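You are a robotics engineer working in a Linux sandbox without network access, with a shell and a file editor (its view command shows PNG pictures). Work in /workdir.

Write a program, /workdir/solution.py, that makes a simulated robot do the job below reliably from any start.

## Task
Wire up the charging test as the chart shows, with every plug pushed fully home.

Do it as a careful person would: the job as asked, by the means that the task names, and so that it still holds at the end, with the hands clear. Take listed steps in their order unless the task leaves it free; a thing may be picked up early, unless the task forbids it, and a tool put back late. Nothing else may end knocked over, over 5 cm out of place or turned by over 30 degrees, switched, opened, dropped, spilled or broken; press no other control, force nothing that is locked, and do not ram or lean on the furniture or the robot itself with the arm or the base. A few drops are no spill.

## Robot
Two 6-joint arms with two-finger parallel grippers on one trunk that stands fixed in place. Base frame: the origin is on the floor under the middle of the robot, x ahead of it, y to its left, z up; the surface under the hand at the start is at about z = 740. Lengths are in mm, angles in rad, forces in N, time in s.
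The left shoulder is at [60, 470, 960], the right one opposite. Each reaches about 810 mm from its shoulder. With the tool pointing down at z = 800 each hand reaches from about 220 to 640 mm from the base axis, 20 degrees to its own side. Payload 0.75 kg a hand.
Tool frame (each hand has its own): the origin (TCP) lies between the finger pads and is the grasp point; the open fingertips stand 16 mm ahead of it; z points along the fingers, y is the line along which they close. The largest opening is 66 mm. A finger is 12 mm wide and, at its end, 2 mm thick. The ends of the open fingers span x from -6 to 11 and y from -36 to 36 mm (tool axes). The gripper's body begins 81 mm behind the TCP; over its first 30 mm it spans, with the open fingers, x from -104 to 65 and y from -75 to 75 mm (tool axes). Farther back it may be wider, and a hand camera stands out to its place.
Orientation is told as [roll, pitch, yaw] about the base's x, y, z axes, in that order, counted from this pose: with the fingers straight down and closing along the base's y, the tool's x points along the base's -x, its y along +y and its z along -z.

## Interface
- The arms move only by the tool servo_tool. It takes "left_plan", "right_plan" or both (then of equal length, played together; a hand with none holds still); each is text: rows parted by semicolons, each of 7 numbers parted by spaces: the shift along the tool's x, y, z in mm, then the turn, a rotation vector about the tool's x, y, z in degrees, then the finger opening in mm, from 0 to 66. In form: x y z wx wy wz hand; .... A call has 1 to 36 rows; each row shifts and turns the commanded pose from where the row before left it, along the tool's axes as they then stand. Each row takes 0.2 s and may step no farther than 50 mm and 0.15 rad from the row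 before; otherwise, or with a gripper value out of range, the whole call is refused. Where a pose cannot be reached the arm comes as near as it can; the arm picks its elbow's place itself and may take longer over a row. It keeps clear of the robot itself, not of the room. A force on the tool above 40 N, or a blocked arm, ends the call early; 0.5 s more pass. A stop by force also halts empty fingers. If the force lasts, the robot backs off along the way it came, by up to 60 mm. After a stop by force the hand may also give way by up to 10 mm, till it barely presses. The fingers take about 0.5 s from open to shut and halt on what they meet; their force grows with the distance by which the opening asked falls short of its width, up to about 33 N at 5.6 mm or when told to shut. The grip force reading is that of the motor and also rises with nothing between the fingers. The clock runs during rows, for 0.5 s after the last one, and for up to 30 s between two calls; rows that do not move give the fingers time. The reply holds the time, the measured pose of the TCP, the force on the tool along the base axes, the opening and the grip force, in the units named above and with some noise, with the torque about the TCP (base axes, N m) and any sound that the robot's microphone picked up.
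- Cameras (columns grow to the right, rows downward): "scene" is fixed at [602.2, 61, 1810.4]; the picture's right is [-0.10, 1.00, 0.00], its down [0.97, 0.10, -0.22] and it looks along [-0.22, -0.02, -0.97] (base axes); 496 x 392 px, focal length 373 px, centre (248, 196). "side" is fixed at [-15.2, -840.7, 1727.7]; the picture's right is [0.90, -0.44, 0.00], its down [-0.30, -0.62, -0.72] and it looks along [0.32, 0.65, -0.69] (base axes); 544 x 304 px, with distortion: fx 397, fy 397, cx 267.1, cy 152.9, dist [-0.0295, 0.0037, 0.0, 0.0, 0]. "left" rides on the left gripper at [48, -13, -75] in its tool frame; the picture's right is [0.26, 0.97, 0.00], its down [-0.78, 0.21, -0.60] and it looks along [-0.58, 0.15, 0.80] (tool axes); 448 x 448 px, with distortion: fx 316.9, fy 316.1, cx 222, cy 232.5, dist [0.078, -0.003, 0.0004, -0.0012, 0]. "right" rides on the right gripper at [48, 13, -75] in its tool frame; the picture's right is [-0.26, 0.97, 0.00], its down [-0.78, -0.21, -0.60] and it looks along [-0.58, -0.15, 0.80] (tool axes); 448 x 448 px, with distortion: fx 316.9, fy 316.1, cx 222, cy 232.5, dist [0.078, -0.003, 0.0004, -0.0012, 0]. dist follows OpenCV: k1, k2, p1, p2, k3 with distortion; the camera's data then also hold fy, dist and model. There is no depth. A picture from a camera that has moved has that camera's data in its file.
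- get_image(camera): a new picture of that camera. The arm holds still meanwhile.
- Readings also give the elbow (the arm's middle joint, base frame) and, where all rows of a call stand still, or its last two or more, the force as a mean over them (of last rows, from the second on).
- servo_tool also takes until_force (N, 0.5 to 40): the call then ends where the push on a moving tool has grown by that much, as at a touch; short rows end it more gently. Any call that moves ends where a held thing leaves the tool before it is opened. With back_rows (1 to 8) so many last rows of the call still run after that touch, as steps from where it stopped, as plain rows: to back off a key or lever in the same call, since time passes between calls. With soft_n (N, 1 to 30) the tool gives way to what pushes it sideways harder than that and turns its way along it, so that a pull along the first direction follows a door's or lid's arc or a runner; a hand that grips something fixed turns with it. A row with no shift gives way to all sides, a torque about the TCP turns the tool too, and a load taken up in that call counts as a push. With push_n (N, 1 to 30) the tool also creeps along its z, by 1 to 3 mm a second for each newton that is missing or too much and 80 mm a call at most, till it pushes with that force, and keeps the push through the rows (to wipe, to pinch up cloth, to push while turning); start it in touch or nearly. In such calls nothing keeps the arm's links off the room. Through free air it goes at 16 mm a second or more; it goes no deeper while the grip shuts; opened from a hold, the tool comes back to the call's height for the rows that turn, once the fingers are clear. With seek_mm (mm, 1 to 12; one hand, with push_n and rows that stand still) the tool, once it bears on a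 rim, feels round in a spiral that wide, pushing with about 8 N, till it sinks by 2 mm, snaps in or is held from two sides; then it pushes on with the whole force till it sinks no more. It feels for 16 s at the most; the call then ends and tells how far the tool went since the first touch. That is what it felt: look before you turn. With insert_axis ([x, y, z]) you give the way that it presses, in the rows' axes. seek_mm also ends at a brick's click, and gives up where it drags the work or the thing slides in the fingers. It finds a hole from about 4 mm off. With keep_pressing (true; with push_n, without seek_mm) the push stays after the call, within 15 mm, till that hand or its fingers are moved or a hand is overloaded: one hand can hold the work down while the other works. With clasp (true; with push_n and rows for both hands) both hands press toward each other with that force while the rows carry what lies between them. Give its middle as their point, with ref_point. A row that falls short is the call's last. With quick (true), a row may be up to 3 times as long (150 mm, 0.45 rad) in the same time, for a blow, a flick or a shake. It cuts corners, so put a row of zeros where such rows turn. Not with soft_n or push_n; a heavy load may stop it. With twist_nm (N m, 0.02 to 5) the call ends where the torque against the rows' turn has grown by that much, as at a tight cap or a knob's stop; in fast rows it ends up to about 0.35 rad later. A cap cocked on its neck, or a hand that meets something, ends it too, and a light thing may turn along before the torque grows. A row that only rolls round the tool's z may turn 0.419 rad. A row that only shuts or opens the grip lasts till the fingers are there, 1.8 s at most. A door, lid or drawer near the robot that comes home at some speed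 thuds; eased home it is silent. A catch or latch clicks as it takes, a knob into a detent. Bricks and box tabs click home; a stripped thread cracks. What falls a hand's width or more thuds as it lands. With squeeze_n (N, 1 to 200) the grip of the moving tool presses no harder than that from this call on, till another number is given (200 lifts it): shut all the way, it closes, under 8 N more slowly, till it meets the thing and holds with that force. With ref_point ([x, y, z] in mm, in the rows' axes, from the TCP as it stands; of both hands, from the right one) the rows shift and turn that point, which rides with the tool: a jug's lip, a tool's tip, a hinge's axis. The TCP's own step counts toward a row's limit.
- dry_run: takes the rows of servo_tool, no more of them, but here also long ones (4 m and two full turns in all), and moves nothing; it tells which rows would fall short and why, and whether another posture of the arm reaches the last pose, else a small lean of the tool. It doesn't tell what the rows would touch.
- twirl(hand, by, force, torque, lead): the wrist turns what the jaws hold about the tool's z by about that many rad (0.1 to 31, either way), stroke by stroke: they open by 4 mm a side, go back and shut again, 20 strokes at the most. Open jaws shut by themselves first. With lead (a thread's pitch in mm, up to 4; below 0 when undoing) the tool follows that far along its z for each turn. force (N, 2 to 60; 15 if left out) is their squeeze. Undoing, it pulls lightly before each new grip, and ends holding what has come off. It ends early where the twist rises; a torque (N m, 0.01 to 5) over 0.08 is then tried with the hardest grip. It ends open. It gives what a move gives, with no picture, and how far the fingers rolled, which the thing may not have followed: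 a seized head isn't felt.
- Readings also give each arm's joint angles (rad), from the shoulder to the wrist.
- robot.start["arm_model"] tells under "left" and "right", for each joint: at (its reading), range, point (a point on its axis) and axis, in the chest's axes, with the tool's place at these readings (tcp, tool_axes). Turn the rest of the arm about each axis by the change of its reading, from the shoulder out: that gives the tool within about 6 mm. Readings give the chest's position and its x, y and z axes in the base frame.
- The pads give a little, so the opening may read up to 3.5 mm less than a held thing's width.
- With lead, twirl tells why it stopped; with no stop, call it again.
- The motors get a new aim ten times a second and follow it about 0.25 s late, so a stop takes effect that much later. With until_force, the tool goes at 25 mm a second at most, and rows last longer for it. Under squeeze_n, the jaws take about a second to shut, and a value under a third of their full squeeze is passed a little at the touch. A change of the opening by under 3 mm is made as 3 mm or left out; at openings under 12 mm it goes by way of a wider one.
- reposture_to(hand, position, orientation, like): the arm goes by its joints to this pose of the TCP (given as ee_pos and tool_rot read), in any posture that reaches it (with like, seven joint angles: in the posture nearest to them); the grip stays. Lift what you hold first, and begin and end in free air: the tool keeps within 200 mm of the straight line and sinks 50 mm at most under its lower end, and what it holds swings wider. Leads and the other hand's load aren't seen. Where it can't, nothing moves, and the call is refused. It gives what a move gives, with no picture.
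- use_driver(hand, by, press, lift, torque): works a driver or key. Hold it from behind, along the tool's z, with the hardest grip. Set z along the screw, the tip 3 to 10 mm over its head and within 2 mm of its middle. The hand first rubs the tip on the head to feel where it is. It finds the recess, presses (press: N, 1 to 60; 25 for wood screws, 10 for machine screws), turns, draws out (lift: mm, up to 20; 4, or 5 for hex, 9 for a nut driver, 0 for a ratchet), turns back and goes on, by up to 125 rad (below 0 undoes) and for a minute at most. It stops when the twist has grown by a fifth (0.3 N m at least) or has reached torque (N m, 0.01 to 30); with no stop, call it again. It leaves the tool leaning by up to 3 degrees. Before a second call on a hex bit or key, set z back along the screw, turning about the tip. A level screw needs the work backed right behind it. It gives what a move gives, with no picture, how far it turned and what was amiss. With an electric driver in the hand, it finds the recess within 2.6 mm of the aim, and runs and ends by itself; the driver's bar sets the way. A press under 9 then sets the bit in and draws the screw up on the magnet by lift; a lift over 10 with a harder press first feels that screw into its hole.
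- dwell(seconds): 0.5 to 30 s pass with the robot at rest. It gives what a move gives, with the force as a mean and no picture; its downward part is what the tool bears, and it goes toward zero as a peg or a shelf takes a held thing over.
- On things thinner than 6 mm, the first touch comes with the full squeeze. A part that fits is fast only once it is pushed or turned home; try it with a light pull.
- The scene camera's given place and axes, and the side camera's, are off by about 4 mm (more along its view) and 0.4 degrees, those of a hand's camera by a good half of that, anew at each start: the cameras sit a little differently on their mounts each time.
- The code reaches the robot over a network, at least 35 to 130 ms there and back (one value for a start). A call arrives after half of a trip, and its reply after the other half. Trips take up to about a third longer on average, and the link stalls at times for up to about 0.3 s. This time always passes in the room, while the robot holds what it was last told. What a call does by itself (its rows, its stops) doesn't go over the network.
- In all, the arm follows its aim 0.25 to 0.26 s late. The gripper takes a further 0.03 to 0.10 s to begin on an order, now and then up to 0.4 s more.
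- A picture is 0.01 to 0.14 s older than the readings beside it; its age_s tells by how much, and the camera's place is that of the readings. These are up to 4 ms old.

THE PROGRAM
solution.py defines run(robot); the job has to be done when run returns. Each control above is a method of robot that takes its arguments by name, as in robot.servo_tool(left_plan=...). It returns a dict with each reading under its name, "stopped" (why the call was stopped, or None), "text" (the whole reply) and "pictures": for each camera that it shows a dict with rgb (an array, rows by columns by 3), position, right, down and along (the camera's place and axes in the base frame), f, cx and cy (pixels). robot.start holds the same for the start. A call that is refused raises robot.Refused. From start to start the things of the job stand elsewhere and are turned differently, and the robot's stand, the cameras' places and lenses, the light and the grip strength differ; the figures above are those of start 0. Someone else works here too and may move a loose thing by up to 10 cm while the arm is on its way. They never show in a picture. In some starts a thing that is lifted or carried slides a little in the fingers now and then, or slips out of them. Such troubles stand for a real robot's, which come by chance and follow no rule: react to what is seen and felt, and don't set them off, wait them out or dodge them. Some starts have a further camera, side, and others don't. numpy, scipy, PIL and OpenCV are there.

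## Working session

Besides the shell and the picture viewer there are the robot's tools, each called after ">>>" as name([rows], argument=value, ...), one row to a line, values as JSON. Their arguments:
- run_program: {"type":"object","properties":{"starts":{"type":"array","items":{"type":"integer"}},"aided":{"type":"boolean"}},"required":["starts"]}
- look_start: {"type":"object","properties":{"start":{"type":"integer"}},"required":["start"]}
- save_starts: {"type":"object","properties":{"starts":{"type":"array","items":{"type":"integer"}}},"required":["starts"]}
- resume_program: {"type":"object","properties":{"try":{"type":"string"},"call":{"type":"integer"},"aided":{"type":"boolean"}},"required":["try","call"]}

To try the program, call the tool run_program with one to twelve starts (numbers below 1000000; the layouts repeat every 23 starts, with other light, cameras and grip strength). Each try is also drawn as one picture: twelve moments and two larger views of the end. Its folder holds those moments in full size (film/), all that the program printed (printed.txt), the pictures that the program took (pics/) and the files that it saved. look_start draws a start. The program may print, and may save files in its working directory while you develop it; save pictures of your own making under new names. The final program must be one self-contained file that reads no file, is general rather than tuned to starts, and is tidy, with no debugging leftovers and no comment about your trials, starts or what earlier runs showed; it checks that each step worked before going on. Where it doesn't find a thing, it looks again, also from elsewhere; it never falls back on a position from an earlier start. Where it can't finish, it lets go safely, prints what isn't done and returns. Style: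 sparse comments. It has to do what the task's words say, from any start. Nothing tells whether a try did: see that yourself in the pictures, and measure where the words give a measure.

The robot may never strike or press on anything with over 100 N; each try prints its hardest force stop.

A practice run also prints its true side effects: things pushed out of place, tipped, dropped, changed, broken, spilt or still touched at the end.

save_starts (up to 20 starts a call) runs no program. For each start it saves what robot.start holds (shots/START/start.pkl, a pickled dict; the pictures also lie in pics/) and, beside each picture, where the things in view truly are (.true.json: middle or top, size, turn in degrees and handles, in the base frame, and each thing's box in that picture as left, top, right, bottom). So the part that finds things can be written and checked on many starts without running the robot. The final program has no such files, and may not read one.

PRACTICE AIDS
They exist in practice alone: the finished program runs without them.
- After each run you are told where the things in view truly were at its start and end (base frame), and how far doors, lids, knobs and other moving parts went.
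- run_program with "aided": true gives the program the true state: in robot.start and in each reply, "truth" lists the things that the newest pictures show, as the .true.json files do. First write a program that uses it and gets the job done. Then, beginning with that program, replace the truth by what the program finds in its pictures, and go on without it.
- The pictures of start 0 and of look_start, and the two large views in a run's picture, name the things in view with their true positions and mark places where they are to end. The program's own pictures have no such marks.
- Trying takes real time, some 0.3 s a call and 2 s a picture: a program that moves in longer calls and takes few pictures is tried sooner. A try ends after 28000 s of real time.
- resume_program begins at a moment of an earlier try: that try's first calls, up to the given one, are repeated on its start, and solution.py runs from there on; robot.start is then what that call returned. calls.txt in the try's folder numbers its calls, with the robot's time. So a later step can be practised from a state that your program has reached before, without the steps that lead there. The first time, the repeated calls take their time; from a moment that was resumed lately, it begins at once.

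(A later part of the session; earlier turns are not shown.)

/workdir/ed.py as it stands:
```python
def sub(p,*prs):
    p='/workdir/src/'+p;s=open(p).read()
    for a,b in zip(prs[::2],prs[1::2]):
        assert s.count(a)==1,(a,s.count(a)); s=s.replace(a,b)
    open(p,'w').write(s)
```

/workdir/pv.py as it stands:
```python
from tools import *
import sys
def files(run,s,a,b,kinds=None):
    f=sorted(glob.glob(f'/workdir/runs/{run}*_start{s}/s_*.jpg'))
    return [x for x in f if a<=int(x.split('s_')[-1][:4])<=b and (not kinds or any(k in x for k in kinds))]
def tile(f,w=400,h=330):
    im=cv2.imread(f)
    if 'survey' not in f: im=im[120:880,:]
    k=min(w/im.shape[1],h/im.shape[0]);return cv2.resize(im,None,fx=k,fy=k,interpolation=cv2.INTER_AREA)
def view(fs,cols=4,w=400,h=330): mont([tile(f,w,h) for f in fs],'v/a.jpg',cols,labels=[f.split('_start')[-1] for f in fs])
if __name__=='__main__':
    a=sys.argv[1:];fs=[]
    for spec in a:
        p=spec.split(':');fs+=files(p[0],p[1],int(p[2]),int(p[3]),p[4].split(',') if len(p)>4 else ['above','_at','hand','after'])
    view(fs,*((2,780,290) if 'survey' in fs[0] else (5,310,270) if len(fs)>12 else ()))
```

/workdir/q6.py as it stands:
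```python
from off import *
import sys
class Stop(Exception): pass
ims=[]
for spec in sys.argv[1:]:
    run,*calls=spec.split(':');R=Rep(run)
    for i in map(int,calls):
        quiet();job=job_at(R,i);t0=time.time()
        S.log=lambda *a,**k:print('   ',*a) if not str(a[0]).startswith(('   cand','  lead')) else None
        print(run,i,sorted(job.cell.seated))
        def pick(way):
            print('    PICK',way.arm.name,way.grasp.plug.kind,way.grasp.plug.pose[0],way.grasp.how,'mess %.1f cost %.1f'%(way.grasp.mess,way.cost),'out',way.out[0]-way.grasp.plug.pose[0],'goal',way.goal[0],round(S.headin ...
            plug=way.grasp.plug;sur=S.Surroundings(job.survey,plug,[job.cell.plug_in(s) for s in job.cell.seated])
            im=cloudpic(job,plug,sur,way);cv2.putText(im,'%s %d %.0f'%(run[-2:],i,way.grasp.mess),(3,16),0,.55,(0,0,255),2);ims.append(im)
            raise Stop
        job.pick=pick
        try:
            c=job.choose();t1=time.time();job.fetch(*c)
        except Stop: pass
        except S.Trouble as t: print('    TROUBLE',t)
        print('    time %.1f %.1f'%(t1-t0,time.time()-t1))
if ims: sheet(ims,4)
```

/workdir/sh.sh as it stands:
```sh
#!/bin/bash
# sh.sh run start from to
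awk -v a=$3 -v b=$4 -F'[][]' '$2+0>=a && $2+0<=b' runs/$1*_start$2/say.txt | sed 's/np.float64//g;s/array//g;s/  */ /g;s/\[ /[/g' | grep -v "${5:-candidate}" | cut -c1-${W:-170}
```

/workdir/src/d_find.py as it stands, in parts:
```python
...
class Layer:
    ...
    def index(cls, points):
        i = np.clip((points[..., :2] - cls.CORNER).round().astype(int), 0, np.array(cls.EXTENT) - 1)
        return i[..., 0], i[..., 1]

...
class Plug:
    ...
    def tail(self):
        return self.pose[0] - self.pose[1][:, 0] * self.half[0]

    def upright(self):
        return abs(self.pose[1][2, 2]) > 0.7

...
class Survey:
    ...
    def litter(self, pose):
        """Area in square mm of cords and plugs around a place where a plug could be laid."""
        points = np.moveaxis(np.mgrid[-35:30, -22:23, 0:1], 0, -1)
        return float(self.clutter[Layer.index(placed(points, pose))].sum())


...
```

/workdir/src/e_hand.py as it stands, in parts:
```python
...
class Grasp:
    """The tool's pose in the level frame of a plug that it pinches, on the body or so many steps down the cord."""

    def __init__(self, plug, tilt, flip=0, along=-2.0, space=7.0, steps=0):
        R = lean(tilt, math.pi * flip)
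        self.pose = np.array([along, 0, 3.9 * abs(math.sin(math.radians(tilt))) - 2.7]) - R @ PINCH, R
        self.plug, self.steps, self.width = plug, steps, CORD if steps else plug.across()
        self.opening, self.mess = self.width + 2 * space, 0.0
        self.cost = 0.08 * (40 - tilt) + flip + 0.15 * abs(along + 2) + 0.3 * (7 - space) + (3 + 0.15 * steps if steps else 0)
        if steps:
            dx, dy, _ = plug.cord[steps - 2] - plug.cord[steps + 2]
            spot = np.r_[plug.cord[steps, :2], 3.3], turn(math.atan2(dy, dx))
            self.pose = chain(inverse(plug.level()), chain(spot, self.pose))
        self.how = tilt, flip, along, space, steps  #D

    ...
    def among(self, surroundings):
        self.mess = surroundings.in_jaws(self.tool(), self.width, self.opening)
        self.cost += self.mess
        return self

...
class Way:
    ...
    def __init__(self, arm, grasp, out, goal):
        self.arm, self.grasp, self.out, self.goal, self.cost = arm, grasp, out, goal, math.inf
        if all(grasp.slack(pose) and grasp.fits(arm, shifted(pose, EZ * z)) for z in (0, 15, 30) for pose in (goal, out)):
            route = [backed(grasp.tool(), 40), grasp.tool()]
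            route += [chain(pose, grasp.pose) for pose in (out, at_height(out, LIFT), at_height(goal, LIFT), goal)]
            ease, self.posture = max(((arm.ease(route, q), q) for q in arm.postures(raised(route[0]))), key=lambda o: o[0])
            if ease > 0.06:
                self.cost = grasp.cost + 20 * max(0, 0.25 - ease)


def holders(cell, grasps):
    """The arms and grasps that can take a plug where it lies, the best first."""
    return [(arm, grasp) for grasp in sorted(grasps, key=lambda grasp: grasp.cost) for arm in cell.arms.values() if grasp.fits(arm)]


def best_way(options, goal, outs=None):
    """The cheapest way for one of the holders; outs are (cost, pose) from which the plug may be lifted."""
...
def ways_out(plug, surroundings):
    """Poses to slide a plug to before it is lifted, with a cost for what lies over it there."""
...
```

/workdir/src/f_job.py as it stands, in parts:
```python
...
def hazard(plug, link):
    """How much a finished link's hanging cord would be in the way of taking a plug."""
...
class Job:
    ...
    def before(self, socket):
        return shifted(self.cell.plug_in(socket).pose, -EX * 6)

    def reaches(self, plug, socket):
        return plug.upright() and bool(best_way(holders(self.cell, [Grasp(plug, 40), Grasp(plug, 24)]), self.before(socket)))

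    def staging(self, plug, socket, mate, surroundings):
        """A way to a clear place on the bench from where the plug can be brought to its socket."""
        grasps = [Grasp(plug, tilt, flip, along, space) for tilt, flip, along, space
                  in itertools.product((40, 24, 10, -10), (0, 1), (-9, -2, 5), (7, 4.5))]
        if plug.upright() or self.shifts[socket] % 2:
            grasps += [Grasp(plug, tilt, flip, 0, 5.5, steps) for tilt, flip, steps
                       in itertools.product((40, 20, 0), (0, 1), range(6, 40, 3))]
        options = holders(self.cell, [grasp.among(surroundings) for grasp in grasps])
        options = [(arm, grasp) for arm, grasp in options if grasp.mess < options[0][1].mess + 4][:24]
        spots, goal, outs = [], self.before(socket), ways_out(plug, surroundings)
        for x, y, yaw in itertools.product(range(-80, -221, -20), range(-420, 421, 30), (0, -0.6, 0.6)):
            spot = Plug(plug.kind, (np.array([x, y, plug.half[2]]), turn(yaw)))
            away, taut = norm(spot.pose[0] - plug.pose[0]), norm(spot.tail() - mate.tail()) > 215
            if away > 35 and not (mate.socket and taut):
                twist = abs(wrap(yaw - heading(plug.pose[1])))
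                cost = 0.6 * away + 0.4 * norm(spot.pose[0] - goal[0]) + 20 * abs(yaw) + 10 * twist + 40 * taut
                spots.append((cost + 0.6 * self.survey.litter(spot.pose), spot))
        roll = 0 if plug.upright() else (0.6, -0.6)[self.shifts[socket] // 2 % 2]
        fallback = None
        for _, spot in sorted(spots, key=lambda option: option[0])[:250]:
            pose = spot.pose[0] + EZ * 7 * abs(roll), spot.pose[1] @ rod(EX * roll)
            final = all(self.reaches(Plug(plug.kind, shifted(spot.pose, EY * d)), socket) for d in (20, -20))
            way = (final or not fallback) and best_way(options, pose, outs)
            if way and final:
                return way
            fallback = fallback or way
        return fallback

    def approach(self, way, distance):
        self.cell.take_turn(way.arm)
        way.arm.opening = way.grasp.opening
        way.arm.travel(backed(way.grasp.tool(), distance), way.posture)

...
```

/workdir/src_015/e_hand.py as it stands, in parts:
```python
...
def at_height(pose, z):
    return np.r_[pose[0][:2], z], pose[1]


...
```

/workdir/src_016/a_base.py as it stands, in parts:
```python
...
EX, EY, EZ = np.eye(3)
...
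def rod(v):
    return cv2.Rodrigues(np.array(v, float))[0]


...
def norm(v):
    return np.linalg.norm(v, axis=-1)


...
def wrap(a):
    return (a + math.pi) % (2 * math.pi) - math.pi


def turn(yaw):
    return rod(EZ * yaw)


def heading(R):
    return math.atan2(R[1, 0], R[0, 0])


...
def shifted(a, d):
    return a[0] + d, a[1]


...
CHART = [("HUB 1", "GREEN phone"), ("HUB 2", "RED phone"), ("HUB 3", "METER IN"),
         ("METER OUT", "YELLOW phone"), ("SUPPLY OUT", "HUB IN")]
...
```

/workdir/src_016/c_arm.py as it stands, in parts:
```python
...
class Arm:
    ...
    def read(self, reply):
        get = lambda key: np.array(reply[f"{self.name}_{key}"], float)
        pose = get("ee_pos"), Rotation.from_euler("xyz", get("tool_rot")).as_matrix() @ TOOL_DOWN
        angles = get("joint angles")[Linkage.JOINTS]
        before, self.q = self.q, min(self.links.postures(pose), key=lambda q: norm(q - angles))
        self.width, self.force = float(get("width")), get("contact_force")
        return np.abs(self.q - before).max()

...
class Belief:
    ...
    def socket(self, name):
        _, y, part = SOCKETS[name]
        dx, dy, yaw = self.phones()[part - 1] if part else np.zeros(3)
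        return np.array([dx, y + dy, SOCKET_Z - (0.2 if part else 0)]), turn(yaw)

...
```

View /workdir/v/m.jpg

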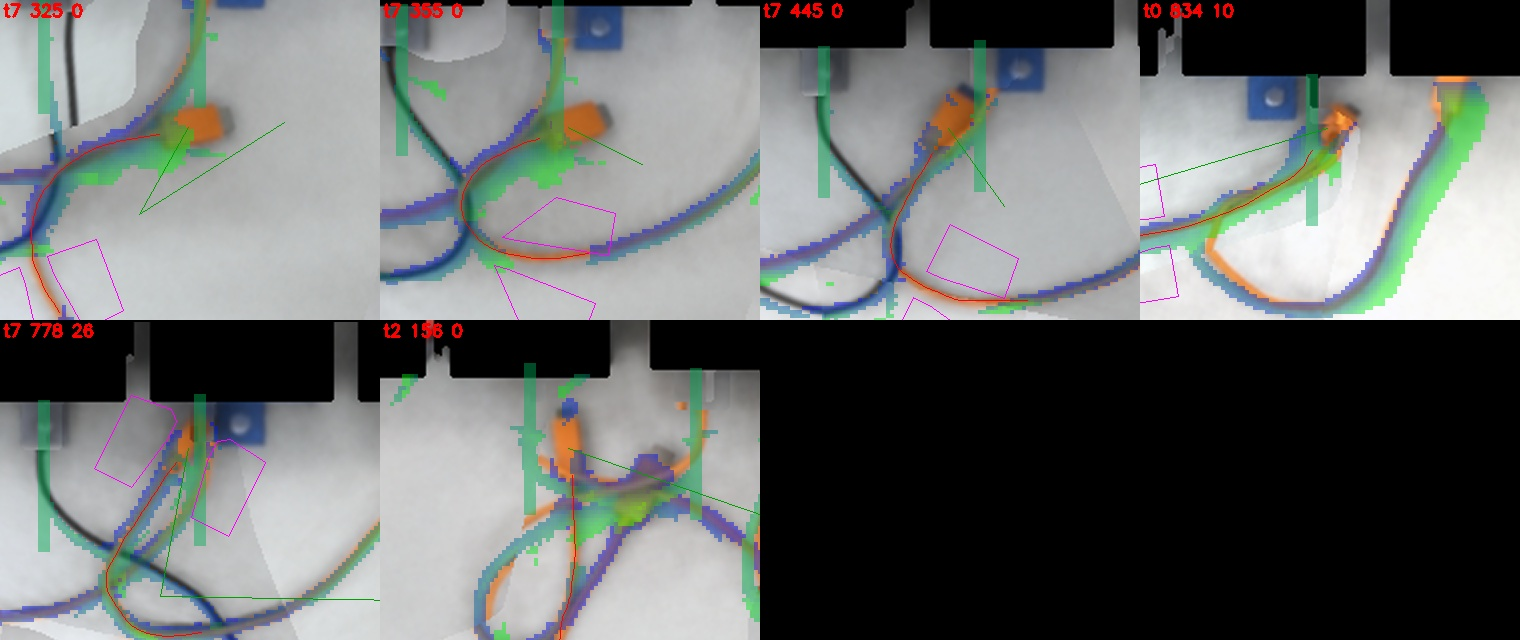

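```bash
cd /workdir; python3 - <<'E'
from ed import sub
s=open('src/f_job.py').read()
a=s.index("    def staging(");b=s.index("    def approach(")
s=s[:a]+'''    def staging(self, plug, socket, mate, surroundings):
        """A way to a clear place on the bench from where the plug can be brought to its socket."""
        grasps = [Grasp(plug, *how) for how in itertools.product((40, 24, 10, -10), (0, 1), (-9, -2, 5), (7, 4.5))]
        grasps += [Grasp(plug, tilt, flip, 0, 5.5, steps) for tilt, flip, steps
                   in itertools.product((40, 20, 0), (0, 1), range(6, 40, 3))]
        options = holders(self.cell, [grasp.among(surroundings) for grasp in grasps])[:36]
        spots, goal, outs = [], self.before(socket), ways_out(plug, surroundings)
        for x, y, yaw in itertools.product(range(-80, -221, -20), range(-420, 421, 30), (0, -0.6, 0.6)):
            spot = Plug(plug.kind, (np.array([x, y, plug.half[2]]), turn(yaw)))
            away, taut = norm(spot.pose[0] - plug.pose[0]), norm(spot.tail() - mate.tail()) > 215
            if away > 35 and not (mate.socket and taut):
                twist = abs(wrap(yaw - heading(plug.pose[1])))
                cost = 0.6 * away + 0.4 * norm(spot.pose[0] - goal[0]) + 20 * abs(yaw) + 10 * twist + 40 * taut
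                buried = max((hazard(spot, link) for link in CHART if set(link) <= self.cell.seated), default=0)
                spots.append((0.03 * (cost + 0.6 * self.survey.litter(spot.pose)) + 4 * buried, spot))
        roll = 0 if plug.upright() else (0.6, -0.6)[self.shifts[socket] % 2]
        best, least = None, math.inf
        for cost, spot in sorted(spots, key=lambda option: option[0])[:250 if options else 0]:
            if cost + options[0][1].cost < least:
                cost += 4 * sum(not self.reaches(Plug(plug.kind, shifted(spot.pose, EY * d)), socket) for d in (20, -20))
                pose = spot.pose[0] + EZ * 7 * abs(roll), spot.pose[1] @ rod(EX * roll)
                way = best_way([option for option in options if cost + option[1].cost < least], pose, outs)
                if way and cost + way.cost < least:
                    best, least = way, cost + way.cost
        return best

'''+s[b:]
open('src/f_job.py','w').write(s)
sub('e_hand.py',"""        self.cost = 0.08 * (40 - tilt) + flip + 0.15 * abs(along + 2) + 0.3 * (7 - space) + (3 + 0.15 * steps if steps else 0)
        if steps:
""","""        self.cost = 0.08 * (40 - tilt) + flip + 0.15 * abs(along + 2) + 0.3 * (7 - space)
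        if steps:
            self.cost += 0.15 * steps + (3 if plug.upright() else 7)
""")
E
./mk.sh a_ b_ c_ d_ e_ f_; python3 q6.py 016_start7:325:355:445 015_start0:834 015_start7:778:868 015_start2:156 016_start0:70:93:322:392 | grep -v "=====\|plan"
```

```text
016_start7 325 ['GREEN phone', 'HUB 1', 'HUB 2', 'HUB 3', 'HUB IN', 'METER IN', 'RED phone', 'SUPPLY OUT']
    direct ('17.6 22.6', (24, 0, -8, 7, 0))
    STAGE [-120.  -240.     4.5] -0.6
    PICK right wide [ -82.23 -191.7     4.25] (40, 0, 0, 5.5, 33) mess 1.1 cost 10.5 out [-43.55  24.56   2.  ] goal [-120.  -240.     4.5] -0.6
    time 1.3 2.2
016_start7 355 ['GREEN phone', 'HUB 1', 'HUB 2', 'HUB 3', 'HUB IN', 'METER IN', 'RED phone', 'SUPPLY OUT', 'YELLOW phone']
    direct ('21.8 29.1', (32, 0, -8, 7, 0))
    STAGE [ -80.  -240.     4.5] -0.6
    PICK right wide [ -61.42 -202.9     4.31] (40, 0, 0, 5.5, 30) mess 0.0 cost 13.9 out [0. 0. 0.] goal [ -80.  -240.     4.5] -0.6
    time 1.6 7.1
016_start7 445 ['GREEN phone', 'HUB 1', 'HUB 2', 'HUB 3', 'HUB IN', 'METER IN', 'RED phone', 'SUPPLY OUT', 'YELLOW phone']
    direct ('9.0 15.5', (40, 0, -8, 4.5, 0))
    STAGE [ -80.  -240.     4.5] 0.0
    PICK right wide [ -40.68 -181.96    4.43] (20, 0, 0, 5.5, 27) mess 0.1 cost 14.4 out [0. 0. 0.] goal [ -80.  -240.     4.5] 0.0
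    time 1.4 8.1
015_start0 834 ['GREEN phone', 'HUB 1', 'HUB 2', 'HUB 3', 'HUB IN', 'METER OUT', 'RED phone', 'SUPPLY OUT']
    direct ('76.0 81.3', (40, 0, -8, 7, 0))
    STAGE [-100.    0.    4.] 0.6
    PICK right narrow [ -26.91 -245.47    4.04] (20, 0, 0, 5.5, 30) mess 10.1 cost 26.1 out [0. 0. 0.] goal [-100.    0.    4.] 0.6
    time 2.7 4.5
015_start7 778 ['GREEN phone', 'HUB 1', 'HUB 2', 'HUB 3', 'METER IN', 'RED phone', 'SUPPLY OUT', 'YELLOW phone']
    direct None
    STAGE [-100.  -300.     8.7] 0.6
    PICK right wide [ -23.97 -191.67    8.4 ] (20, 1, 0, 5.5, 39) mess 9.0 cost 28.7 out [0. 0. 0.] goal [-100.  -300.     8.7] 0.6
    time 1.3 4.6
015_start7 868 ['GREEN phone', 'HUB 1', 'HUB 2', 'HUB 3', 'HUB IN', 'METER IN', 'RED phone', 'SUPPLY OUT', 'YELLOW phone']
    direct None
    STAGE [-100.  -300.     8.7] 0.6
    PICK right wide [ -23.69 -190.61    8.21] (20, 1, 0, 5.5, 36) mess 0.0 cost 17.8 out [0. 0. 0.] goal [-100.  -300.     8.7] 0.6
    time 1.3 4.2
015_start2 156 ['GREEN phone', 'HUB 1', 'HUB 2']
    direct ('28.2 38.7', (15, 0, 4, 7, 0))
    STAGE [-80. 210.   4.] 0.0
    PICK left narrow [-39.88 144.23   3.82] (40, 0, 0, 5.5, 9) mess 4.1 cost 12.8 out [0. 0. 0.] goal [-80. 210.   4.] 0.0
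    time 2.5 0.6
016_start0 70 ['HUB 1']
    direct None
    STAGE [-100.    0.    4.] 0.0
    PICK right narrow [-60.96 -10.94   3.98] (40, 0, -2, 7, 0) mess 0.2 cost 0.2 out [0. 0. 0.] goal [-100.    0.    4.] 0.0
    time 1.8 0.4
016_start0 93 ['HUB 1']
    direct ('22.7 30.0', (15, 0, 4, 4.5, 0))
    STAGE [-80. 180.   4.] 0.6
    PICK left narrow [-80.22 118.88   3.87] (24, 1, -2, 7, 0) mess 0.0 cost 5.9 out [0. 0. 0.] goal [-80. 180.   4.] 0.6
    time 2.4 2.6
016_start0 322 ['GREEN phone', 'HUB 1', 'HUB IN', 'METER OUT', 'SUPPLY OUT', 'YELLOW phone']
    direct None
    STAGE [-80.    0.    4.5] -0.6
    PICK left wide [-54.29  46.86   4.64] (24, 0, 5, 7, 0) mess 0.0 cost 3.4 out [0. 0. 0.] goal [-80.    0.    4.5] -0.6
    time 2.0 1.5
016_start0 392 ['GREEN phone', 'HUB 1', 'HUB 3', 'HUB IN', 'METER OUT', 'SUPPLY OUT', 'YELLOW phone']
    direct None
    STAGE [-180.    0.    4.] 0.0
    PICK left narrow [-131.59   18.6     3.78] (24, 0, -2, 7, 0) mess 0.0 cost 1.3 out [0. 0. 0.] goal [-180.    0.    4.] 0.0
    time 1.1 0.3
```

```bash
cd /workdir; python3 - <<'E'
from ed import sub
sub('f_job.py',"""        grasps = [Grasp(plug, *how) for how in itertools.product((40, 24, 10, -10), (0, 1), (-9, -2, 5), (7, 4.5))]
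""","""        roll = 0 if plug.upright() else (0.6, -0.6)[self.shifts[socket] % 2]
        grasps = [Grasp(plug, *how, roll=roll) for how in itertools.product((40, 24, 10, -10), (0, 1), (-9, -2, 5), (7, 4.5))]
""",
"""        roll = 0 if plug.upright() else (0.6, -0.6)[self.shifts[socket] % 2]
        best, least""","""        best, least""",
"""                pose = spot.pose[0] + EZ * 7 * abs(roll), spot.pose[1] @ rod(EX * roll)
""","""                pose = at_height(spot.pose, plug.pose[0][2])
""")
sub('e_hand.py',"""    \"\"\"The tool's pose in the level frame of a plug that it pinches, on the body or so many steps down the cord.\"\"\"

    def __init__(self, plug, tilt, flip=0, along=-2.0, space=7.0, steps=0):""",
"""    \"\"\"The tool's pose in the level frame of a plug that it pinches, on the body or so many steps down the cord.

    A plug that stands on its side is rolled by an angle as it is laid down, so that it falls flat.
    \"\"\"

    def __init__(self, plug, tilt, flip=0, along=-2.0, space=7.0, steps=0, roll=0.0):""",
"self.opening, self.mess = self.width + 2 * space, 0.0","self.opening, self.roll, self.mess = self.width + 2 * space, roll, 0.0",
"""        self.arm, self.grasp, self.out, self.goal, self.cost""","""        goal = goal[0] + EZ * 2.5 * abs(grasp.roll), goal[1] @ rod(EX * grasp.roll)
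        self.arm, self.grasp, self.out, self.goal, self.cost""")
E
./mk.sh a_ b_ c_ d_ e_ f_; python3 q6.py 015_start7:778:868 016_start0:70 | grep -v "=====\|plan"
cat > st.sh <<'E'
#!/bin/bash
# st.sh run : compact status per start
for d in /workdir/runs/$1*; do echo "== $(basename $d)"; grep "SEATED\|TROUBLE\|STAGE\|REVISIT\|REPRESS\|REFUSED\|Error\|pop\|REPLY [^N]\|PHONE" $d/say.txt | sed 's/ phone//;s/REPLY None//;s/\(REFUSED .\).*/\1/;s/\(STAGE\).*/\1/;s/\(PHONE .\).*/\1/;s/SEATED /+/' | tr '\n' ' '; echo; echo "taps $(grep -c 'tap aim' $d/say.txt)"; done
E
chmod +x st.sh
```

```text
015_start7 778 ['GREEN phone', 'HUB 1', 'HUB 2', 'HUB 3', 'METER IN', 'RED phone', 'SUPPLY OUT', 'YELLOW phone']
    direct None
    STAGE [-100.  -300.     8.4] 0.0
    PICK right wide [ -23.97 -191.67    8.4 ] (40, 0, 0, 5.5, 36) mess 7.7 cost 24.5 out [0. 0. 0.] goal [-100.  -300.     8.4] 0.0
    time 1.1 3.4
015_start7 868 ['GREEN phone', 'HUB 1', 'HUB 2', 'HUB 3', 'HUB IN', 'METER IN', 'RED phone', 'SUPPLY OUT', 'YELLOW phone']
    direct None
    STAGE [-100.   -300.      8.21] -0.6
    PICK right wide [ -23.69 -190.61    8.21] (40, 0, 0, 5.5, 33) mess 0.0 cost 14.9 out [0. 0. 0.] goal [-100.   -300.      8.21] -0.6
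    time 1.2 2.7
016_start0 70 ['HUB 1']
    direct None
    STAGE [-100.      0.      3.98] 0.0
    PICK right narrow [-60.96 -10.94   3.98] (40, 0, -2, 7, 0) mess 0.2 cost 0.2 out [0. 0. 0.] goal [-100.      0.      3.98] 0.0
    time 1.8 0.4
```

>>> run_program(starts=[1,3,9,10,13])

```text
start 1: the program ran to its end; ended at 864 s after 516 calls; force stops 0; side effects: none; picture: runs/017_start1/film.png
truly, at the start (base frame, mm): charging lead middle [430.0, 362.0, 742.0]; wide plug middle [523.0, 408.0, 744.0], turned -94.0 degrees; narrow plug middle [515.0, 304.0, 744.0], turned -94.0 degrees; charging lead middle [335.0, 178.0, 743.0]; wide plug middle [438.0, 175.0, 744.0], turned -123.0 degrees; narrow plug middle [382.0, 87.0, 745.0], turned -122.0 degrees; charging lead middle [386.0, 126.0, 742.0]; wide plug middle [489.0, 123.0, 744.0], turned -122.0 degrees; narrow plug middle [434.0, 35.0, 744.0], turned -122.0 degrees; charging lead middle [345.0, -316.0, 742.0]; wide plug middle [448.0, -317.0, 744.0], turned -121.0 degrees; narrow plug middle [394.0, -406.0, 744.0], turned -121.0 degrees; power lead middle [294.0, -173.0, 742.0]; round plug middle [386.0, -125.0, 745.0], turned -92.0 degrees; round plug middle [381.0, -229.0, 745.0], turned -92.0 degrees; cased phone middle [611.0, 163.0, 776.0], turned -90.0 degrees
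truly, at the end (base frame, mm): charging lead middle [463.0, 147.0, 760.0]; wide plug middle [526.0, 40.0, 775.0], turned -91.0 degrees; narrow plug middle [527.0, 255.0, 776.0], turned -90.0 degrees; charging lead middle [459.0, 147.0, 762.0]; wide plug middle [526.0, 80.0, 776.0], turned -91.0 degrees; narrow plug middle [527.0, 163.0, 776.0], turned -90.0 degrees; charging lead middle [453.0, -99.0, 762.0]; wide plug middle [526.0, 0.0, 776.0], turned -90.0 degrees; narrow plug middle [527.0, -198.0, 776.0], turned -90.0 degrees; charging lead middle [438.0, -279.0, 763.0]; wide plug middle [526.0, -238.0, 776.0], turned -90.0 degrees; narrow plug middle [527.0, -318.0, 776.0], turned -90.0 degrees; power lead middle [438.0, -81.0, 762.0]; round plug middle [527.0, -40.0, 776.0], turned -90.0 degrees; round plug middle [527.0, -120.0, 776.0], turned -89.0 degrees; speaker cover middle [518.0, 600.0, 754.0], turned -90.0 degrees

start 3: the program ran to its end; ended at 1089 s after 650 calls; force stops 1, the hardest at 47 N; side effects: none; picture: runs/017_start3/film.png
truly, at the start (base frame, mm): charging lead middle [246.0, 237.0, 742.0]; wide plug middle [347.0, 255.0, 744.0], turned -111.0 degrees; narrow plug middle [311.0, 157.0, 744.0], turned -111.0 degrees; charging lead middle [334.0, -14.0, 742.0]; wide plug middle [375.0, 76.0, 744.0], turned -61.0 degrees; narrow plug middle [442.0, -11.0, 744.0], turned -58.0 degrees; charging lead middle [334.0, -8.0, 744.0]; wide plug middle [433.0, 34.0, 744.0], turned -97.0 degrees; narrow plug middle [411.0, -70.0, 744.0], turned -93.0 degrees; charging lead middle [315.0, -340.0, 742.0]; wide plug middle [407.0, -294.0, 744.0], turned -95.0 degrees; narrow plug middle [399.0, -398.0, 744.0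], turned -95.0 degrees; power lead middle [265.0, -169.0, 742.0]; round plug middle [364.0, -137.0, 745.0], turned -102.0 degrees; round plug middle [342.0, -239.0, 745.0], turned -102.0 degrees; cased phone middle [561.0, -318.0, 776.0], turned -90.0 degrees
truly, at the end (base frame, mm): charging lead middle [398.0, -167.0, 748.0]; wide plug middle [431.0, -49.0, 750.0], turned 165.0 degrees; narrow plug middle [394.0, -177.0, 744.0], turned 103.0 degrees; charging lead middle [428.0, 74.0, 774.0]; wide plug middle [476.0, 80.0, 776.0], turned -90.0 degrees; narrow plug middle [477.0, 163.0, 776.0], turned -89.0 degrees; charging lead middle [407.0, -83.0, 774.0]; wide plug middle [476.0, 1.0, 776.0], turned -90.0 degrees; narrow plug middle [476.0, -197.0, 776.0], turned -95.0 degrees; charging lead middle [389.0, -279.0, 761.0]; wide plug middle [477.0, -238.0, 776.0], turned -90.0 degrees; narrow plug middle [477.0, -318.0, 776.0], turned -90.0 degrees; power lead middle [389.0, -88.0, 757.0]; round plug middle [476.0, -40.0, 776.0], turned -88.0 degrees; round plug middle [476.0, -121.0, 776.0], turned -86.0 degrees; cased phone middle [561.0, -318.0, 776.0], turned -90.0 degrees
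Not done: HUB 2 to RED phone

start 9: the program ran to its end; ended at 993 s after 644 calls; force stops 2, the hardest at 40 N; side effects: none; picture: runs/017_start9/film.png
truly, at the start (base frame, mm): charging lead middle [407.0, 338.0, 742.0]; wide plug middle [510.0, 336.0, 744.0], turned -122.0 degrees; narrow plug middle [456.0, 247.0, 744.0], turned -122.0 degrees; charging lead middle [361.0, 48.0, 742.0]; wide plug middle [447.0, 93.0, 744.0], turned -94.0 degrees; narrow plug middle [439.0, -11.0, 744.0], turned -94.0 degrees; charging lead middle [266.0, 91.0, 740.0]; wide plug middle [367.0, 112.0, 744.0], turned -109.0 degrees; narrow plug middle [333.0, 14.0, 744.0], turned -109.0 degrees; charging lead middle [256.0, -193.0, 738.0]; wide plug middle [359.0, -184.0, 744.0], turned -116.0 degrees; narrow plug middle [313.0, -278.0, 744.0], turned -116.0 degrees; power lead middle [365.0, -222.0, 745.0]; round plug middle [428.0, -143.0, 745.0], turned -68.0 degrees; round plug middle [468.0, -239.0, 745.0], turned -68.0 degrees; cased phone middle [611.0, 163.0, 776.0], turned -90.0 degrees
truly, at the end (base frame, mm): charging lead middle [463.0, 147.0, 761.0]; wide plug middle [526.0, 41.0, 776.0], turned -90.0 degrees; narrow plug middle [527.0, 256.0, 776.0], turned -89.0 degrees; charging lead middle [457.0, -105.0, 773.0]; wide plug middle [526.0, 0.0, 776.0], turned -89.0 degrees; narrow plug middle [527.0, -198.0, 776.0], turned -90.0 degrees; charging lead middle [460.0, 148.0, 762.0]; wide plug middle [526.0, 81.0, 776.0], turned -90.0 degrees; narrow plug middle [526.0, 163.0, 776.0], turned -90.0 degrees; charging lead middle [439.0, -279.0, 761.0]; wide plug middle [526.0, -238.0, 776.0], turned -90.0 degrees; narrow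 plug middle [527.0, -318.0, 776.0], turned -90.0 degrees; power lead middle [438.0, -87.0, 760.0]; round plug middle [526.0, -41.0, 776.0], turned -87.0 degrees; round plug middle [526.0, -120.0, 775.0], turned -89.0 degrees; speaker cover middle [518.0, 600.0, 754.0], turned -90.0 degrees

start 10: the program ran to its end; ended at 743 s after 440 calls; force stops 3, the hardest at 40 N; side effects: none; picture: runs/017_start10/film.png
truly, at the start (base frame, mm): charging lead middle [408.0, 104.0, 742.0]; wide plug middle [464.0, 191.0, 744.0], turned -63.0 degrees; narrow plug middle [511.0, 99.0, 744.0], turned -64.0 degrees; charging lead middle [324.0, 61.0, 744.0]; wide plug middle [424.0, 95.0, 745.0], turned -99.0 degrees; narrow plug middle [399.0, -5.0, 744.0], turned -101.0 degrees; charging lead middle [363.0, 37.0, 744.0]; wide plug middle [463.0, 52.0, 746.0], turned -114.0 degrees; narrow plug middle [425.0, -49.0, 744.0], turned -116.0 degrees; charging lead middle [401.0, -492.0, 742.0]; wide plug middle [486.0, -434.0, 744.0], turned -87.0 degrees; narrow plug middle [492.0, -538.0, 744.0], turned -87.0 degrees; power lead middle [294.0, -205.0, 742.0]; round plug middle [369.0, -133.0, 745.0], turned -76.0 degrees; round plug middle [393.0, -234.0, 745.0], turned -76.0 degrees; cased phone middle [611.0, 63.0, 776.0], turned -90.0 degrees
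truly, at the end (base frame, mm): charging lead middle [413.0, 121.0, 756.0]; wide plug middle [407.0, 68.0, 751.0], turned -124.0 degrees; narrow plug middle [527.0, 156.0, 776.0], turned -90.0 degrees; charging lead middle [399.0, 64.0, 756.0]; wide plug middle [429.0, 99.0, 745.0], turned -105.0 degrees; narrow plug middle [527.0, 64.0, 776.0], turned -90.0 degrees; charging lead middle [362.0, 35.0, 742.0]; wide plug middle [462.0, 47.0, 744.0], turned -114.0 degrees; narrow plug middle [425.0, -49.0, 744.0], turned -116.0 degrees; charging lead middle [439.0, -379.0, 760.0]; wide plug middle [526.0, -338.0, 775.0], turned -90.0 degrees; narrow plug middle [527.0, -418.0, 776.0], turned -90.0 degrees; power lead middle [392.0, -143.0, 742.0]; round plug middle [511.0, -153.0, 745.0], turned -118.0 degrees; round plug middle [404.0, -247.0, 745.0], turned -134.0 degrees; speaker cover middle [518.0, 500.0, 754.0], turned -90.0 degrees
Not done: HUB 1 to GREEN phone
Not done: HUB 2 to RED phone
Not done: HUB 3 to METER IN
Not done: SUPPLY OUT to HUB IN

start 13: the program ran to its end; ended at 1378 s after 907 calls; force stops 0; side effects: none; picture: runs/017_start13/film.png
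truly, at the start (base frame, mm): charging lead middle [306.0, 300.0, 742.0]; wide plug middle [398.0, 346.0, 744.0], turned -94.0 degrees; narrow plug middle [391.0, 242.0, 744.0], turned -94.0 degrees; charging lead middle [228.0, 157.0, 742.0]; wide plug middle [316.0, 211.0, 744.0], turned -89.0 degrees; narrow plug middle [318.0, 107.0, 744.0], turned -89.0 degrees; charging lead middle [273.0, -55.0, 742.0]; wide plug middle [370.0, -19.0, 744.0], turned -101.0 degrees; narrow plug middle [351.0, -122.0, 744.0], turned -101.0 degrees; charging lead middle [256.0, -455.0, 742.0]; wide plug middle [309.0, -366.0, 744.0], turned -62.0 degrees; narrow plug middle [359.0, -458.0, 744.0], turned -62.0 degrees; power lead middle [269.0, -207.0, 742.0]; round plug middle [368.0, -177.0, 745.0], turned -103.0 degrees; round plug middle [345.0, -278.0, 745.0], turned -103.0 degrees; cased phone middle [511.0, 113.0, 776.0], turned -90.0 degrees
truly, at the end (base frame, mm): charging lead middle [364.0, 97.0, 763.0]; wide plug middle [426.0, -9.0, 776.0], turned -91.0 degrees; narrow plug middle [427.0, 205.0, 776.0], turned -90.0 degrees; charging lead middle [364.0, 44.0, 760.0]; wide plug middle [426.0, 30.0, 776.0], turned -90.0 degrees; narrow plug middle [427.0, 113.0, 776.0], turned -90.0 degrees; charging lead middle [352.0, -151.0, 762.0]; wide plug middle [426.0, -50.0, 776.0], turned -90.0 degrees; narrow plug middle [427.0, -248.0, 776.0], turned -90.0 degrees; charging lead middle [339.0, -332.0, 761.0]; wide plug middle [426.0, -288.0, 776.0], turned -90.0 degrees; narrow plug middle [427.0, -369.0, 776.0], turned -90.0 degrees; power lead middle [338.0, -131.0, 760.0]; round plug middle [426.0, -90.0, 775.0], turned -89.0 degrees; round plug middle [427.0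, -170.0, 776.0], turned -90.0 degrees; speaker cover middle [418.0, 550.0, 754.0], turned -90.0 degrees
```

```bash
cd /workdir; ./st.sh 017
```

```text
== 017_start1
[42] TROUBLE the fingers did not come down around the plug [84] +HUB 3 [91] STAGE [116] REVISIT HUB 3 [145] +METER IN [186] +HUB 1 [217] +GREEN [259] +RED [265] STAGE [310] +HUB 2 [356] +METER OUT [399] +YELLOW [418] TROUBLE a lead is missing [456] +HUB IN [498] +SUPPLY OUT 
taps 10
== 017_start10
[68] REPLY stopped in row 3 (right hand): the force on the tool passed its limit at 40 N (the readings are from after the stop); the commanded pose is now the measured one ['stopped in row 3 (right hand): the force on the tool passed its limit at 40 N (the readings are from after the stop); the commanded pose is now the measured one'] [71] TROUBLE the plug is not in HUB IN [117] +METER OUT [147] +YELLOW [191] REPLY stopped in row 3 (right hand): the arm was blocked; the commanded pose is now the measured one ['stopped in row 3 (right hand): the arm was blocked; the commanded pose is now the measured one'] [199] REPLY stopped in row 3 (right hand): the force on the tool passed its limit at 40 N (the readings are from after the stop); the commanded pose is now the measured one ['stopped in row 3 (right hand): the force on the tool passed its limit at 40 N (the readings are from after the stop); the commanded pose is now the measured one'] [208] REPLY stopped in row 3 (right hand): the force on the tool passed its limit at 40 N (the readings are from after the stop); the commanded pose is now the measured one ['stopped in row 3 (right hand): the force on the tool passed its limit at 40 N (the readings are from after the stop); the commanded pose is now the measured one'] [218] REPLY stopped in row 1 (right hand):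 the arm was blocked; the commanded pose is now the measured one ['stopped in row 1 (right hand): the arm was blocked; the commanded pose is now the measured one'] [221] REPRESS HUB IN 0 [226] TROUBLE the plug is not between the fingers [270] +RED [278] STAGE [303] TROUBLE the cord from RED cannot be followed [320] STAGE [322] TROUBLE the plug does not lie where it was seen [343] STAGE [346] TROUBLE the plug does not lie where it was seen [393] +GREEN [401] TROUBLE the cord from GREEN cannot be followed [418] TROUBLE the cord from GREEN cannot be followed [439] TROUBLE the cord from GREEN cannot be followed 
taps 10
== 017_start13
[81] REPLY stopped in row 3 (right hand): the arm was blocked; the commanded pose is now the measured one ['stopped in row 3 (right hand): the arm was blocked; the commanded pose is now the measured one'] [89] REPLY stopped in row 3 (right hand): the arm was blocked; the commanded pose is now the measured one ['stopped in row 3 (right hand): the arm was blocked; the commanded pose is now the measured one'] [92] TROUBLE the plug is not in HUB IN [147] +GREEN [182] +HUB 1 [212] TROUBLE the fingers did not come down around the plug [231] REVISIT HUB IN [260] +YELLOW [268] STAGE [312] +METER OUT [331] REVISIT HUB IN [334] REPRESS HUB IN 0 [342] TROUBLE the plug slipped out of the fingers [386] TROUBLE the plug cannot be made out in the fingers [412] REVISIT SUPPLY OUT [416] REPRESS SUPPLY OUT 0 [419] TROUBLE the plug is not between the fingers [438] REVISIT HUB IN [442] REVISIT SUPPLY OUT [476] +RED [508] +HUB 2 [527] REVISIT SUPPLY OUT [530] STAGE [564] REVISIT SUPPLY OUT [594] +HUB 3 [611] REVISIT HUB IN [615] REVISIT SUPPLY OUT [639] +METER IN [658] REVISIT HUB IN [662] REVISIT SUPPLY OUT [664] STAGE [699] REVISIT SUPPLY OUT [727] +HUB IN [746]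 REVISIT SUPPLY OUT [760]  ['heard: pop'] [760] TROUBLE another plug was pulled out [780] REVISIT METER IN [784] TROUBLE the plug is not in METER IN [805] REVISIT SUPPLY OUT [839] +METER IN [860] REVISIT SUPPLY OUT [887] +SUPPLY OUT 
taps 18
== 017_start3
[60] +HUB 1 [69] STAGE [118] +GREEN [158] +HUB IN [189] +SUPPLY OUT [230] +METER OUT [262] +YELLOW [289] TROUBLE the plug sits askew in the fingers [323] REPLY stopped in row 1 (left hand): the force on the tool passed its limit at 47 N (the readings are from after the stop); the commanded pose is now the measured one ['stopped in row 1 (left hand): the force on the tool passed its limit at 47 N (the readings are from after the stop); the commanded pose is now the measured one'] [339] +HUB 2 [350] TROUBLE the cord from HUB 2 cannot be followed [379] TROUBLE the fingers did not shut on the plug alone [397] TROUBLE the plug does not lie where it was seen [416] STAGE [419] TROUBLE the plug does not lie where it was seen [459] +HUB 3 [488]  ['heard: pop'] [488] TROUBLE another plug was pulled out [508] REVISIT HUB 2 [510] TROUBLE the plug is not in HUB 2 [552] +METER IN [571] STAGE [605] REVISIT GREEN [607] REPRESS GREEN 0 [623] REVISIT METER IN [626] REPRESS METER IN 0 [641] STAGE [649] TROUBLE the plug is not between the fingers 
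taps 9
== 017_start9
[13] PHONE 3 [60] +HUB IN [93] REPLY stopped in row 3 (right hand): the arm was blocked; the commanded pose is now the measured one ['stopped in row 3 (right hand): the arm was blocked; the commanded pose is now the measured one'] [106] TROUBLE the plug is not in SUPPLY OUT [127] STAGE [137] TROUBLE the plug is not between the fingers [158] REVISIT SUPPLY OUT [185] REPLY stopped in row 3 (right hand): the arm was blocked; the commanded pose is now the measured one ['stopped in row 3 (right hand): the arm was blocked; the commanded pose is now the measured one'] [194] REPLY stopped in row 3 (right hand): the arm was blocked; the commanded pose is now the measured one ['stopped in row 3 (right hand): the arm was blocked; the commanded pose is now the measured one'] [203] REPLY stopped in row 3 (right hand): the arm was blocked; the commanded pose is now the measured one ['stopped in row 3 (right hand): the arm was blocked; the commanded pose is now the measured one'] [212] REPLY stopped in row 3 (right hand): the force on the tool passed its limit at 40 N (the readings are from after the stop); the commanded pose is now the measured one ['stopped in row 3 (right hand): the force on the tool passed its limit at 40 N (the readings are from after the stop); the commanded pose is now the measured one'] [221] REPLY stopped in row 3 (right hand): the force on the tool passed its limit at 40 N (the readings are from after the stop); the commanded pose is now the measured one ['stopped in row 3 (right hand): the force on the tool passed its limit at 40 N (the readings are from after the stop); the commanded pose is now the measured one'] [232] +SUPPLY OUT [280] +YELLOW [310] +METER OUT [337] TROUBLE the fingers did not come down around the plug [352] STAGE [415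] +HUB 3 [456] +METER IN [500] +HUB 1 [541] +GREEN [604] +RED [628] +HUB 2 
taps 25
```

```bash
cd /workdir; sed -i 's/s\/REPLY None\/\/;/s\/REPLY None\/\/;s\/REPLY stopped.*\/STOP\/;/' st.sh; W=150 ./sh.sh 017 10 35 72 'candidate\|lead\|REPLY st'; W=150 ./sh.sh 017 10 165 227 'candidate\|lead\|REPLY st\|gap [MY]'; python3 pv.py 017:10:35:72 017:10:165:227
```

```text
[37] plan [((-35.0), 'SUPPLY OUT', (2.5)), ((-335.0), 'METER OUT', (2.5)), ((153.0), 'HUB 3', (3.1)), ((289.0), 'HUB 2', (3.7))]
[37] ===== HUB IN
[37] direct ('0.0 0.0', (40, 0, -2, 7, 0))
[37] pick right round [-172.54 -34.75 5.32] 13 (40, 0, -2, 7, 0) mess 0.0 cost 0.0 out [0. 0. 0.] [1.11 0.2 2.16 2.09 -0.62 -1.27]
[41] above 0.95 True [1.08 0.16 -0.43 -0.11 0.12 0.6 ]
[46] at miss 0.4 share 0.96 [-0.29 -0.22 0.3 0.23 0.01 0.26] [-0.07 -0.01 -0.39 0.06 -0.03 -0.15]
[47] width 10.0 11.0
[48] hand 1.00 [0.21 0.08 0.61 0.37 0.02 -0.17] w 10.0
[48] absorb right n 95 blur 1.0 share 0.58
[51] hand 1.00 [-0.03 -0.1 0.01 0.1 -0.25 -0.46] w 10.0
[53] hand 0.47 [-0.01 0.03 -0.03 0. 0.05 -0.07] w 10.0
[53] wide 0.70 [5.32 0.47 0.91 0.64 -4.91 0.86]
[55] tap aim [0. 0.] drift [0. 0.] from [-3.56 -1.11 -0.26] landed [7.62 -6.43 1.74] [-8.9 -2.6 2. ]
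[56] press 15 [7.81 -6.61 1.47] [-22.4 -8. 2.7]
[57] press 19 [8.01 -6.7 1.48] [-23.5 -2.4 3.5]
[58] press 23 [8.12 -6.84 1.39] [-30.7 -5. 2.7]
[59] press 27 [8.33 -6.75 1.41] [-35.5 -8. 2.3]
[60] press 31 [8.52 -6.85 1.31] [-36.8 -4. 4.2]
[62] hand 0.15 [0. 0.14 -0.06 -0. 0.21 0.06] w 9.8
[62] wide 0.59 [4.79 0.33 1.12 -0.6 -11.1 0.02]
[64] tap aim [0. 0.] drift [-0.45 0.45] from [-4.05 -0.95 -0.98] landed [12.93 -9.46 3.43] [-11.5 -5. -0.2]
[65] press 15 [13.63 -9.59 3.24] [-23.9 -7.8 3.2]
[66] press 19 [13.81 -9.63 3.2 ] [-26. -4.1 3.3]
[67] press 23 [14.02 -9.62 3.19] [-32.5 -8.5 3.2]
[68] press 27 [12.75 -8.32 2.69] [1.1 1.5 -0.7]
[71] gap HUB IN 0.31 0.34 out 2.6 skew 1 [2.17 0. ]
[71] TROUBLE the plug is not in HUB IN
[71] stations 1596 [('left', ([-100, 240, 200])), ('right', ([-220, -280, 200])), ('left', ([-100, 400, 200])), ('left', ([-280, 120, 200])), ('right'
[168] gap HUB IN 0.39 0.23 out -5.9 skew 2 [2.1 -0.15]
[168] gap HUB IN 0.35 0.26 out 0.6 skew 4 [0.3 0.08]
[168] gap HUB IN 0.33 0.17 out -5.3 skew 11 [1.57 0.8 ]
[168] plan [((-140.0), 'SUPPLY OUT', (2.1)), ((290.0), 'HUB 2', (3.3)), ((153.0), 'HUB 3', (3.3)), ((195.0), 'HUB 2', (3.6))]
[168] ===== HUB IN
[168] direct ('0.0 0.1', (40, 0, -2, 7, 0))
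[168] pick right round [-26.77 -50.9 5.38] -27 (40, 0, -2, 7, 0) mess 0.0 cost 0.1 out [0. 0. 0.] [0.9 0.63 1.41 -0.74 1.08 1.84]
[171] above 0.76 True [4.6 -2.89 -0.52 -2.48 0.69 -1.51]
[177] at miss 1.2 share 0.77 [0.73 -1.01 -0.24 -0.55 0.11 -0.53] [-0.42 1.13 -0.42 -0.33 0. 0.08]
[178] width 10.0 11.0
[179] hand 1.00 [0.1 -0.21 0.55 0.14 -0.12 0.85] w 10.0
[179] absorb right n 32 blur 2.0 share 0.50
[182] hand 0.89 [-0.02 0.04 0.02 -0.12 -0.35 -0.41] w 9.8
[184] hand 0.29 [0.02 -0. 0.06 -0. -0.29 0.01] w 9.8
[184] wide 0.84 [4.15 0.33 0.82 0.68 -1.47 1.04]
[186] tap aim [0. 0.] drift [0. 0.] from [-3.98 0.29 0.45] landed [7.52 -6.64 2.21] [-13. -3.8 2.1]
[187] press 15 [7.96 -6.65 2.15] [-22.9 -6.5 3.2]
[188] press 19 [8.32 -6.7 2.22] [-28. -6.7 4.5]
[189] press 23 [8.49 -6.73 2.22] [-31.1 -6.6 4. ]
[190] press 27 [8.59 -6.73 2.11] [-36. -5.4 2.9]
[191] press 31 [7.29 -5.33 1.72] [0.5 0.6 0.9]
[193] hand 0.95 [-0.19 -0.38 -0.39 0.01 2.42 -0.13] w 9.8
[195] tap aim [0. 0.] drift [-0.45 0.45] from [-1.08 -1.17 4.01] landed [7.15 -3.75 3.3 ] [-11.5 -5.6 1.3]
[196] press 15 [7.5 -3.85 3.24] [-22.7 -4.8 2.4]
[197] press 19 [7.57 -3.98 3.22] [-29. -6.4 5.1]
[198] press 23 [7.84 -3.96 3.21] [-33. -7.6 5.1]
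[199] press 27 [6.84 -2.05 3.03] [-0.6 0.8 0.3]
[201] hand 0.90 [0.17 0.12 0.52 0.05 -2.72 0.05] w 9.8
[203] tap aim [0. 0.] drift [-0.9 0.9] from [-2.65 0.2 0.33] landed [7.35 -4.91 2.2 ] [-11.7 -3.7 1.7]
[204] press 15 [7.59 -5.01 2.08] [-22.9 -6. 3.4]
[205] press 19 [7.73 -5.03 2. ] [-28.7 -8.2 4.4]
[206] press 23 [7.98 -5.02 1.96] [-32.7 -8. 5.1]
[207] press 27 [8.1 -5.1 1.99] [-36.4 -8.6 5.2]
[208] press 31 [7.22 -3.48 1.58] [0.2 1.5 0.6]
[210] hand 0.35 [0.24 0.34 0.57 -0.04 -3.23 0.11] w 9.8
[210] wide 0.70 [2.94 0.22 0.66 0.31 -3.44 0.49]
[212] tap aim [0. 1.] drift [-1.35 1.35] from [-3.21 0.47 0.05] landed [10.47 -7.45 1.86] [-10.7 -5.5 1.6]
[213] press 15 [10.87 -7.79 1.65] [-22.2 -6.6 3.7]
[214] press 19 [11.14 -7.8 1.62] [-26.9 -6.8 3.4]
[215] press 23 [11.28 -7.91 1.55] [-27.9 -2.9 2.9]
[216] press 27 [11.62 -7.85 1.48] [-35.8 -4.5 3.5]
[217] press 31 [11.67 -7.78 1.49] [-37.1 -4.7 2.2]
[221] gap HUB IN 0.46 0.53 out 3.4 skew 8 [1.19 -0.06]
[221] REPRESS HUB IN 0
[226] at miss 0.4 share 0.30 [-0.95 -1.62 -0.79 0.07 0.08 -4.14] [0.1 0.34 -0.05 0.08 -0.12 0.34]
[226] TROUBLE the plug is not between the fingers
[226] stations 1478 [('left', ([-160, 360, 275])), ('right', ([-160, -440, 275])), ('left', ([-100, 200, 275])), ('left', ([-280, 200, 275])), ('right
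```

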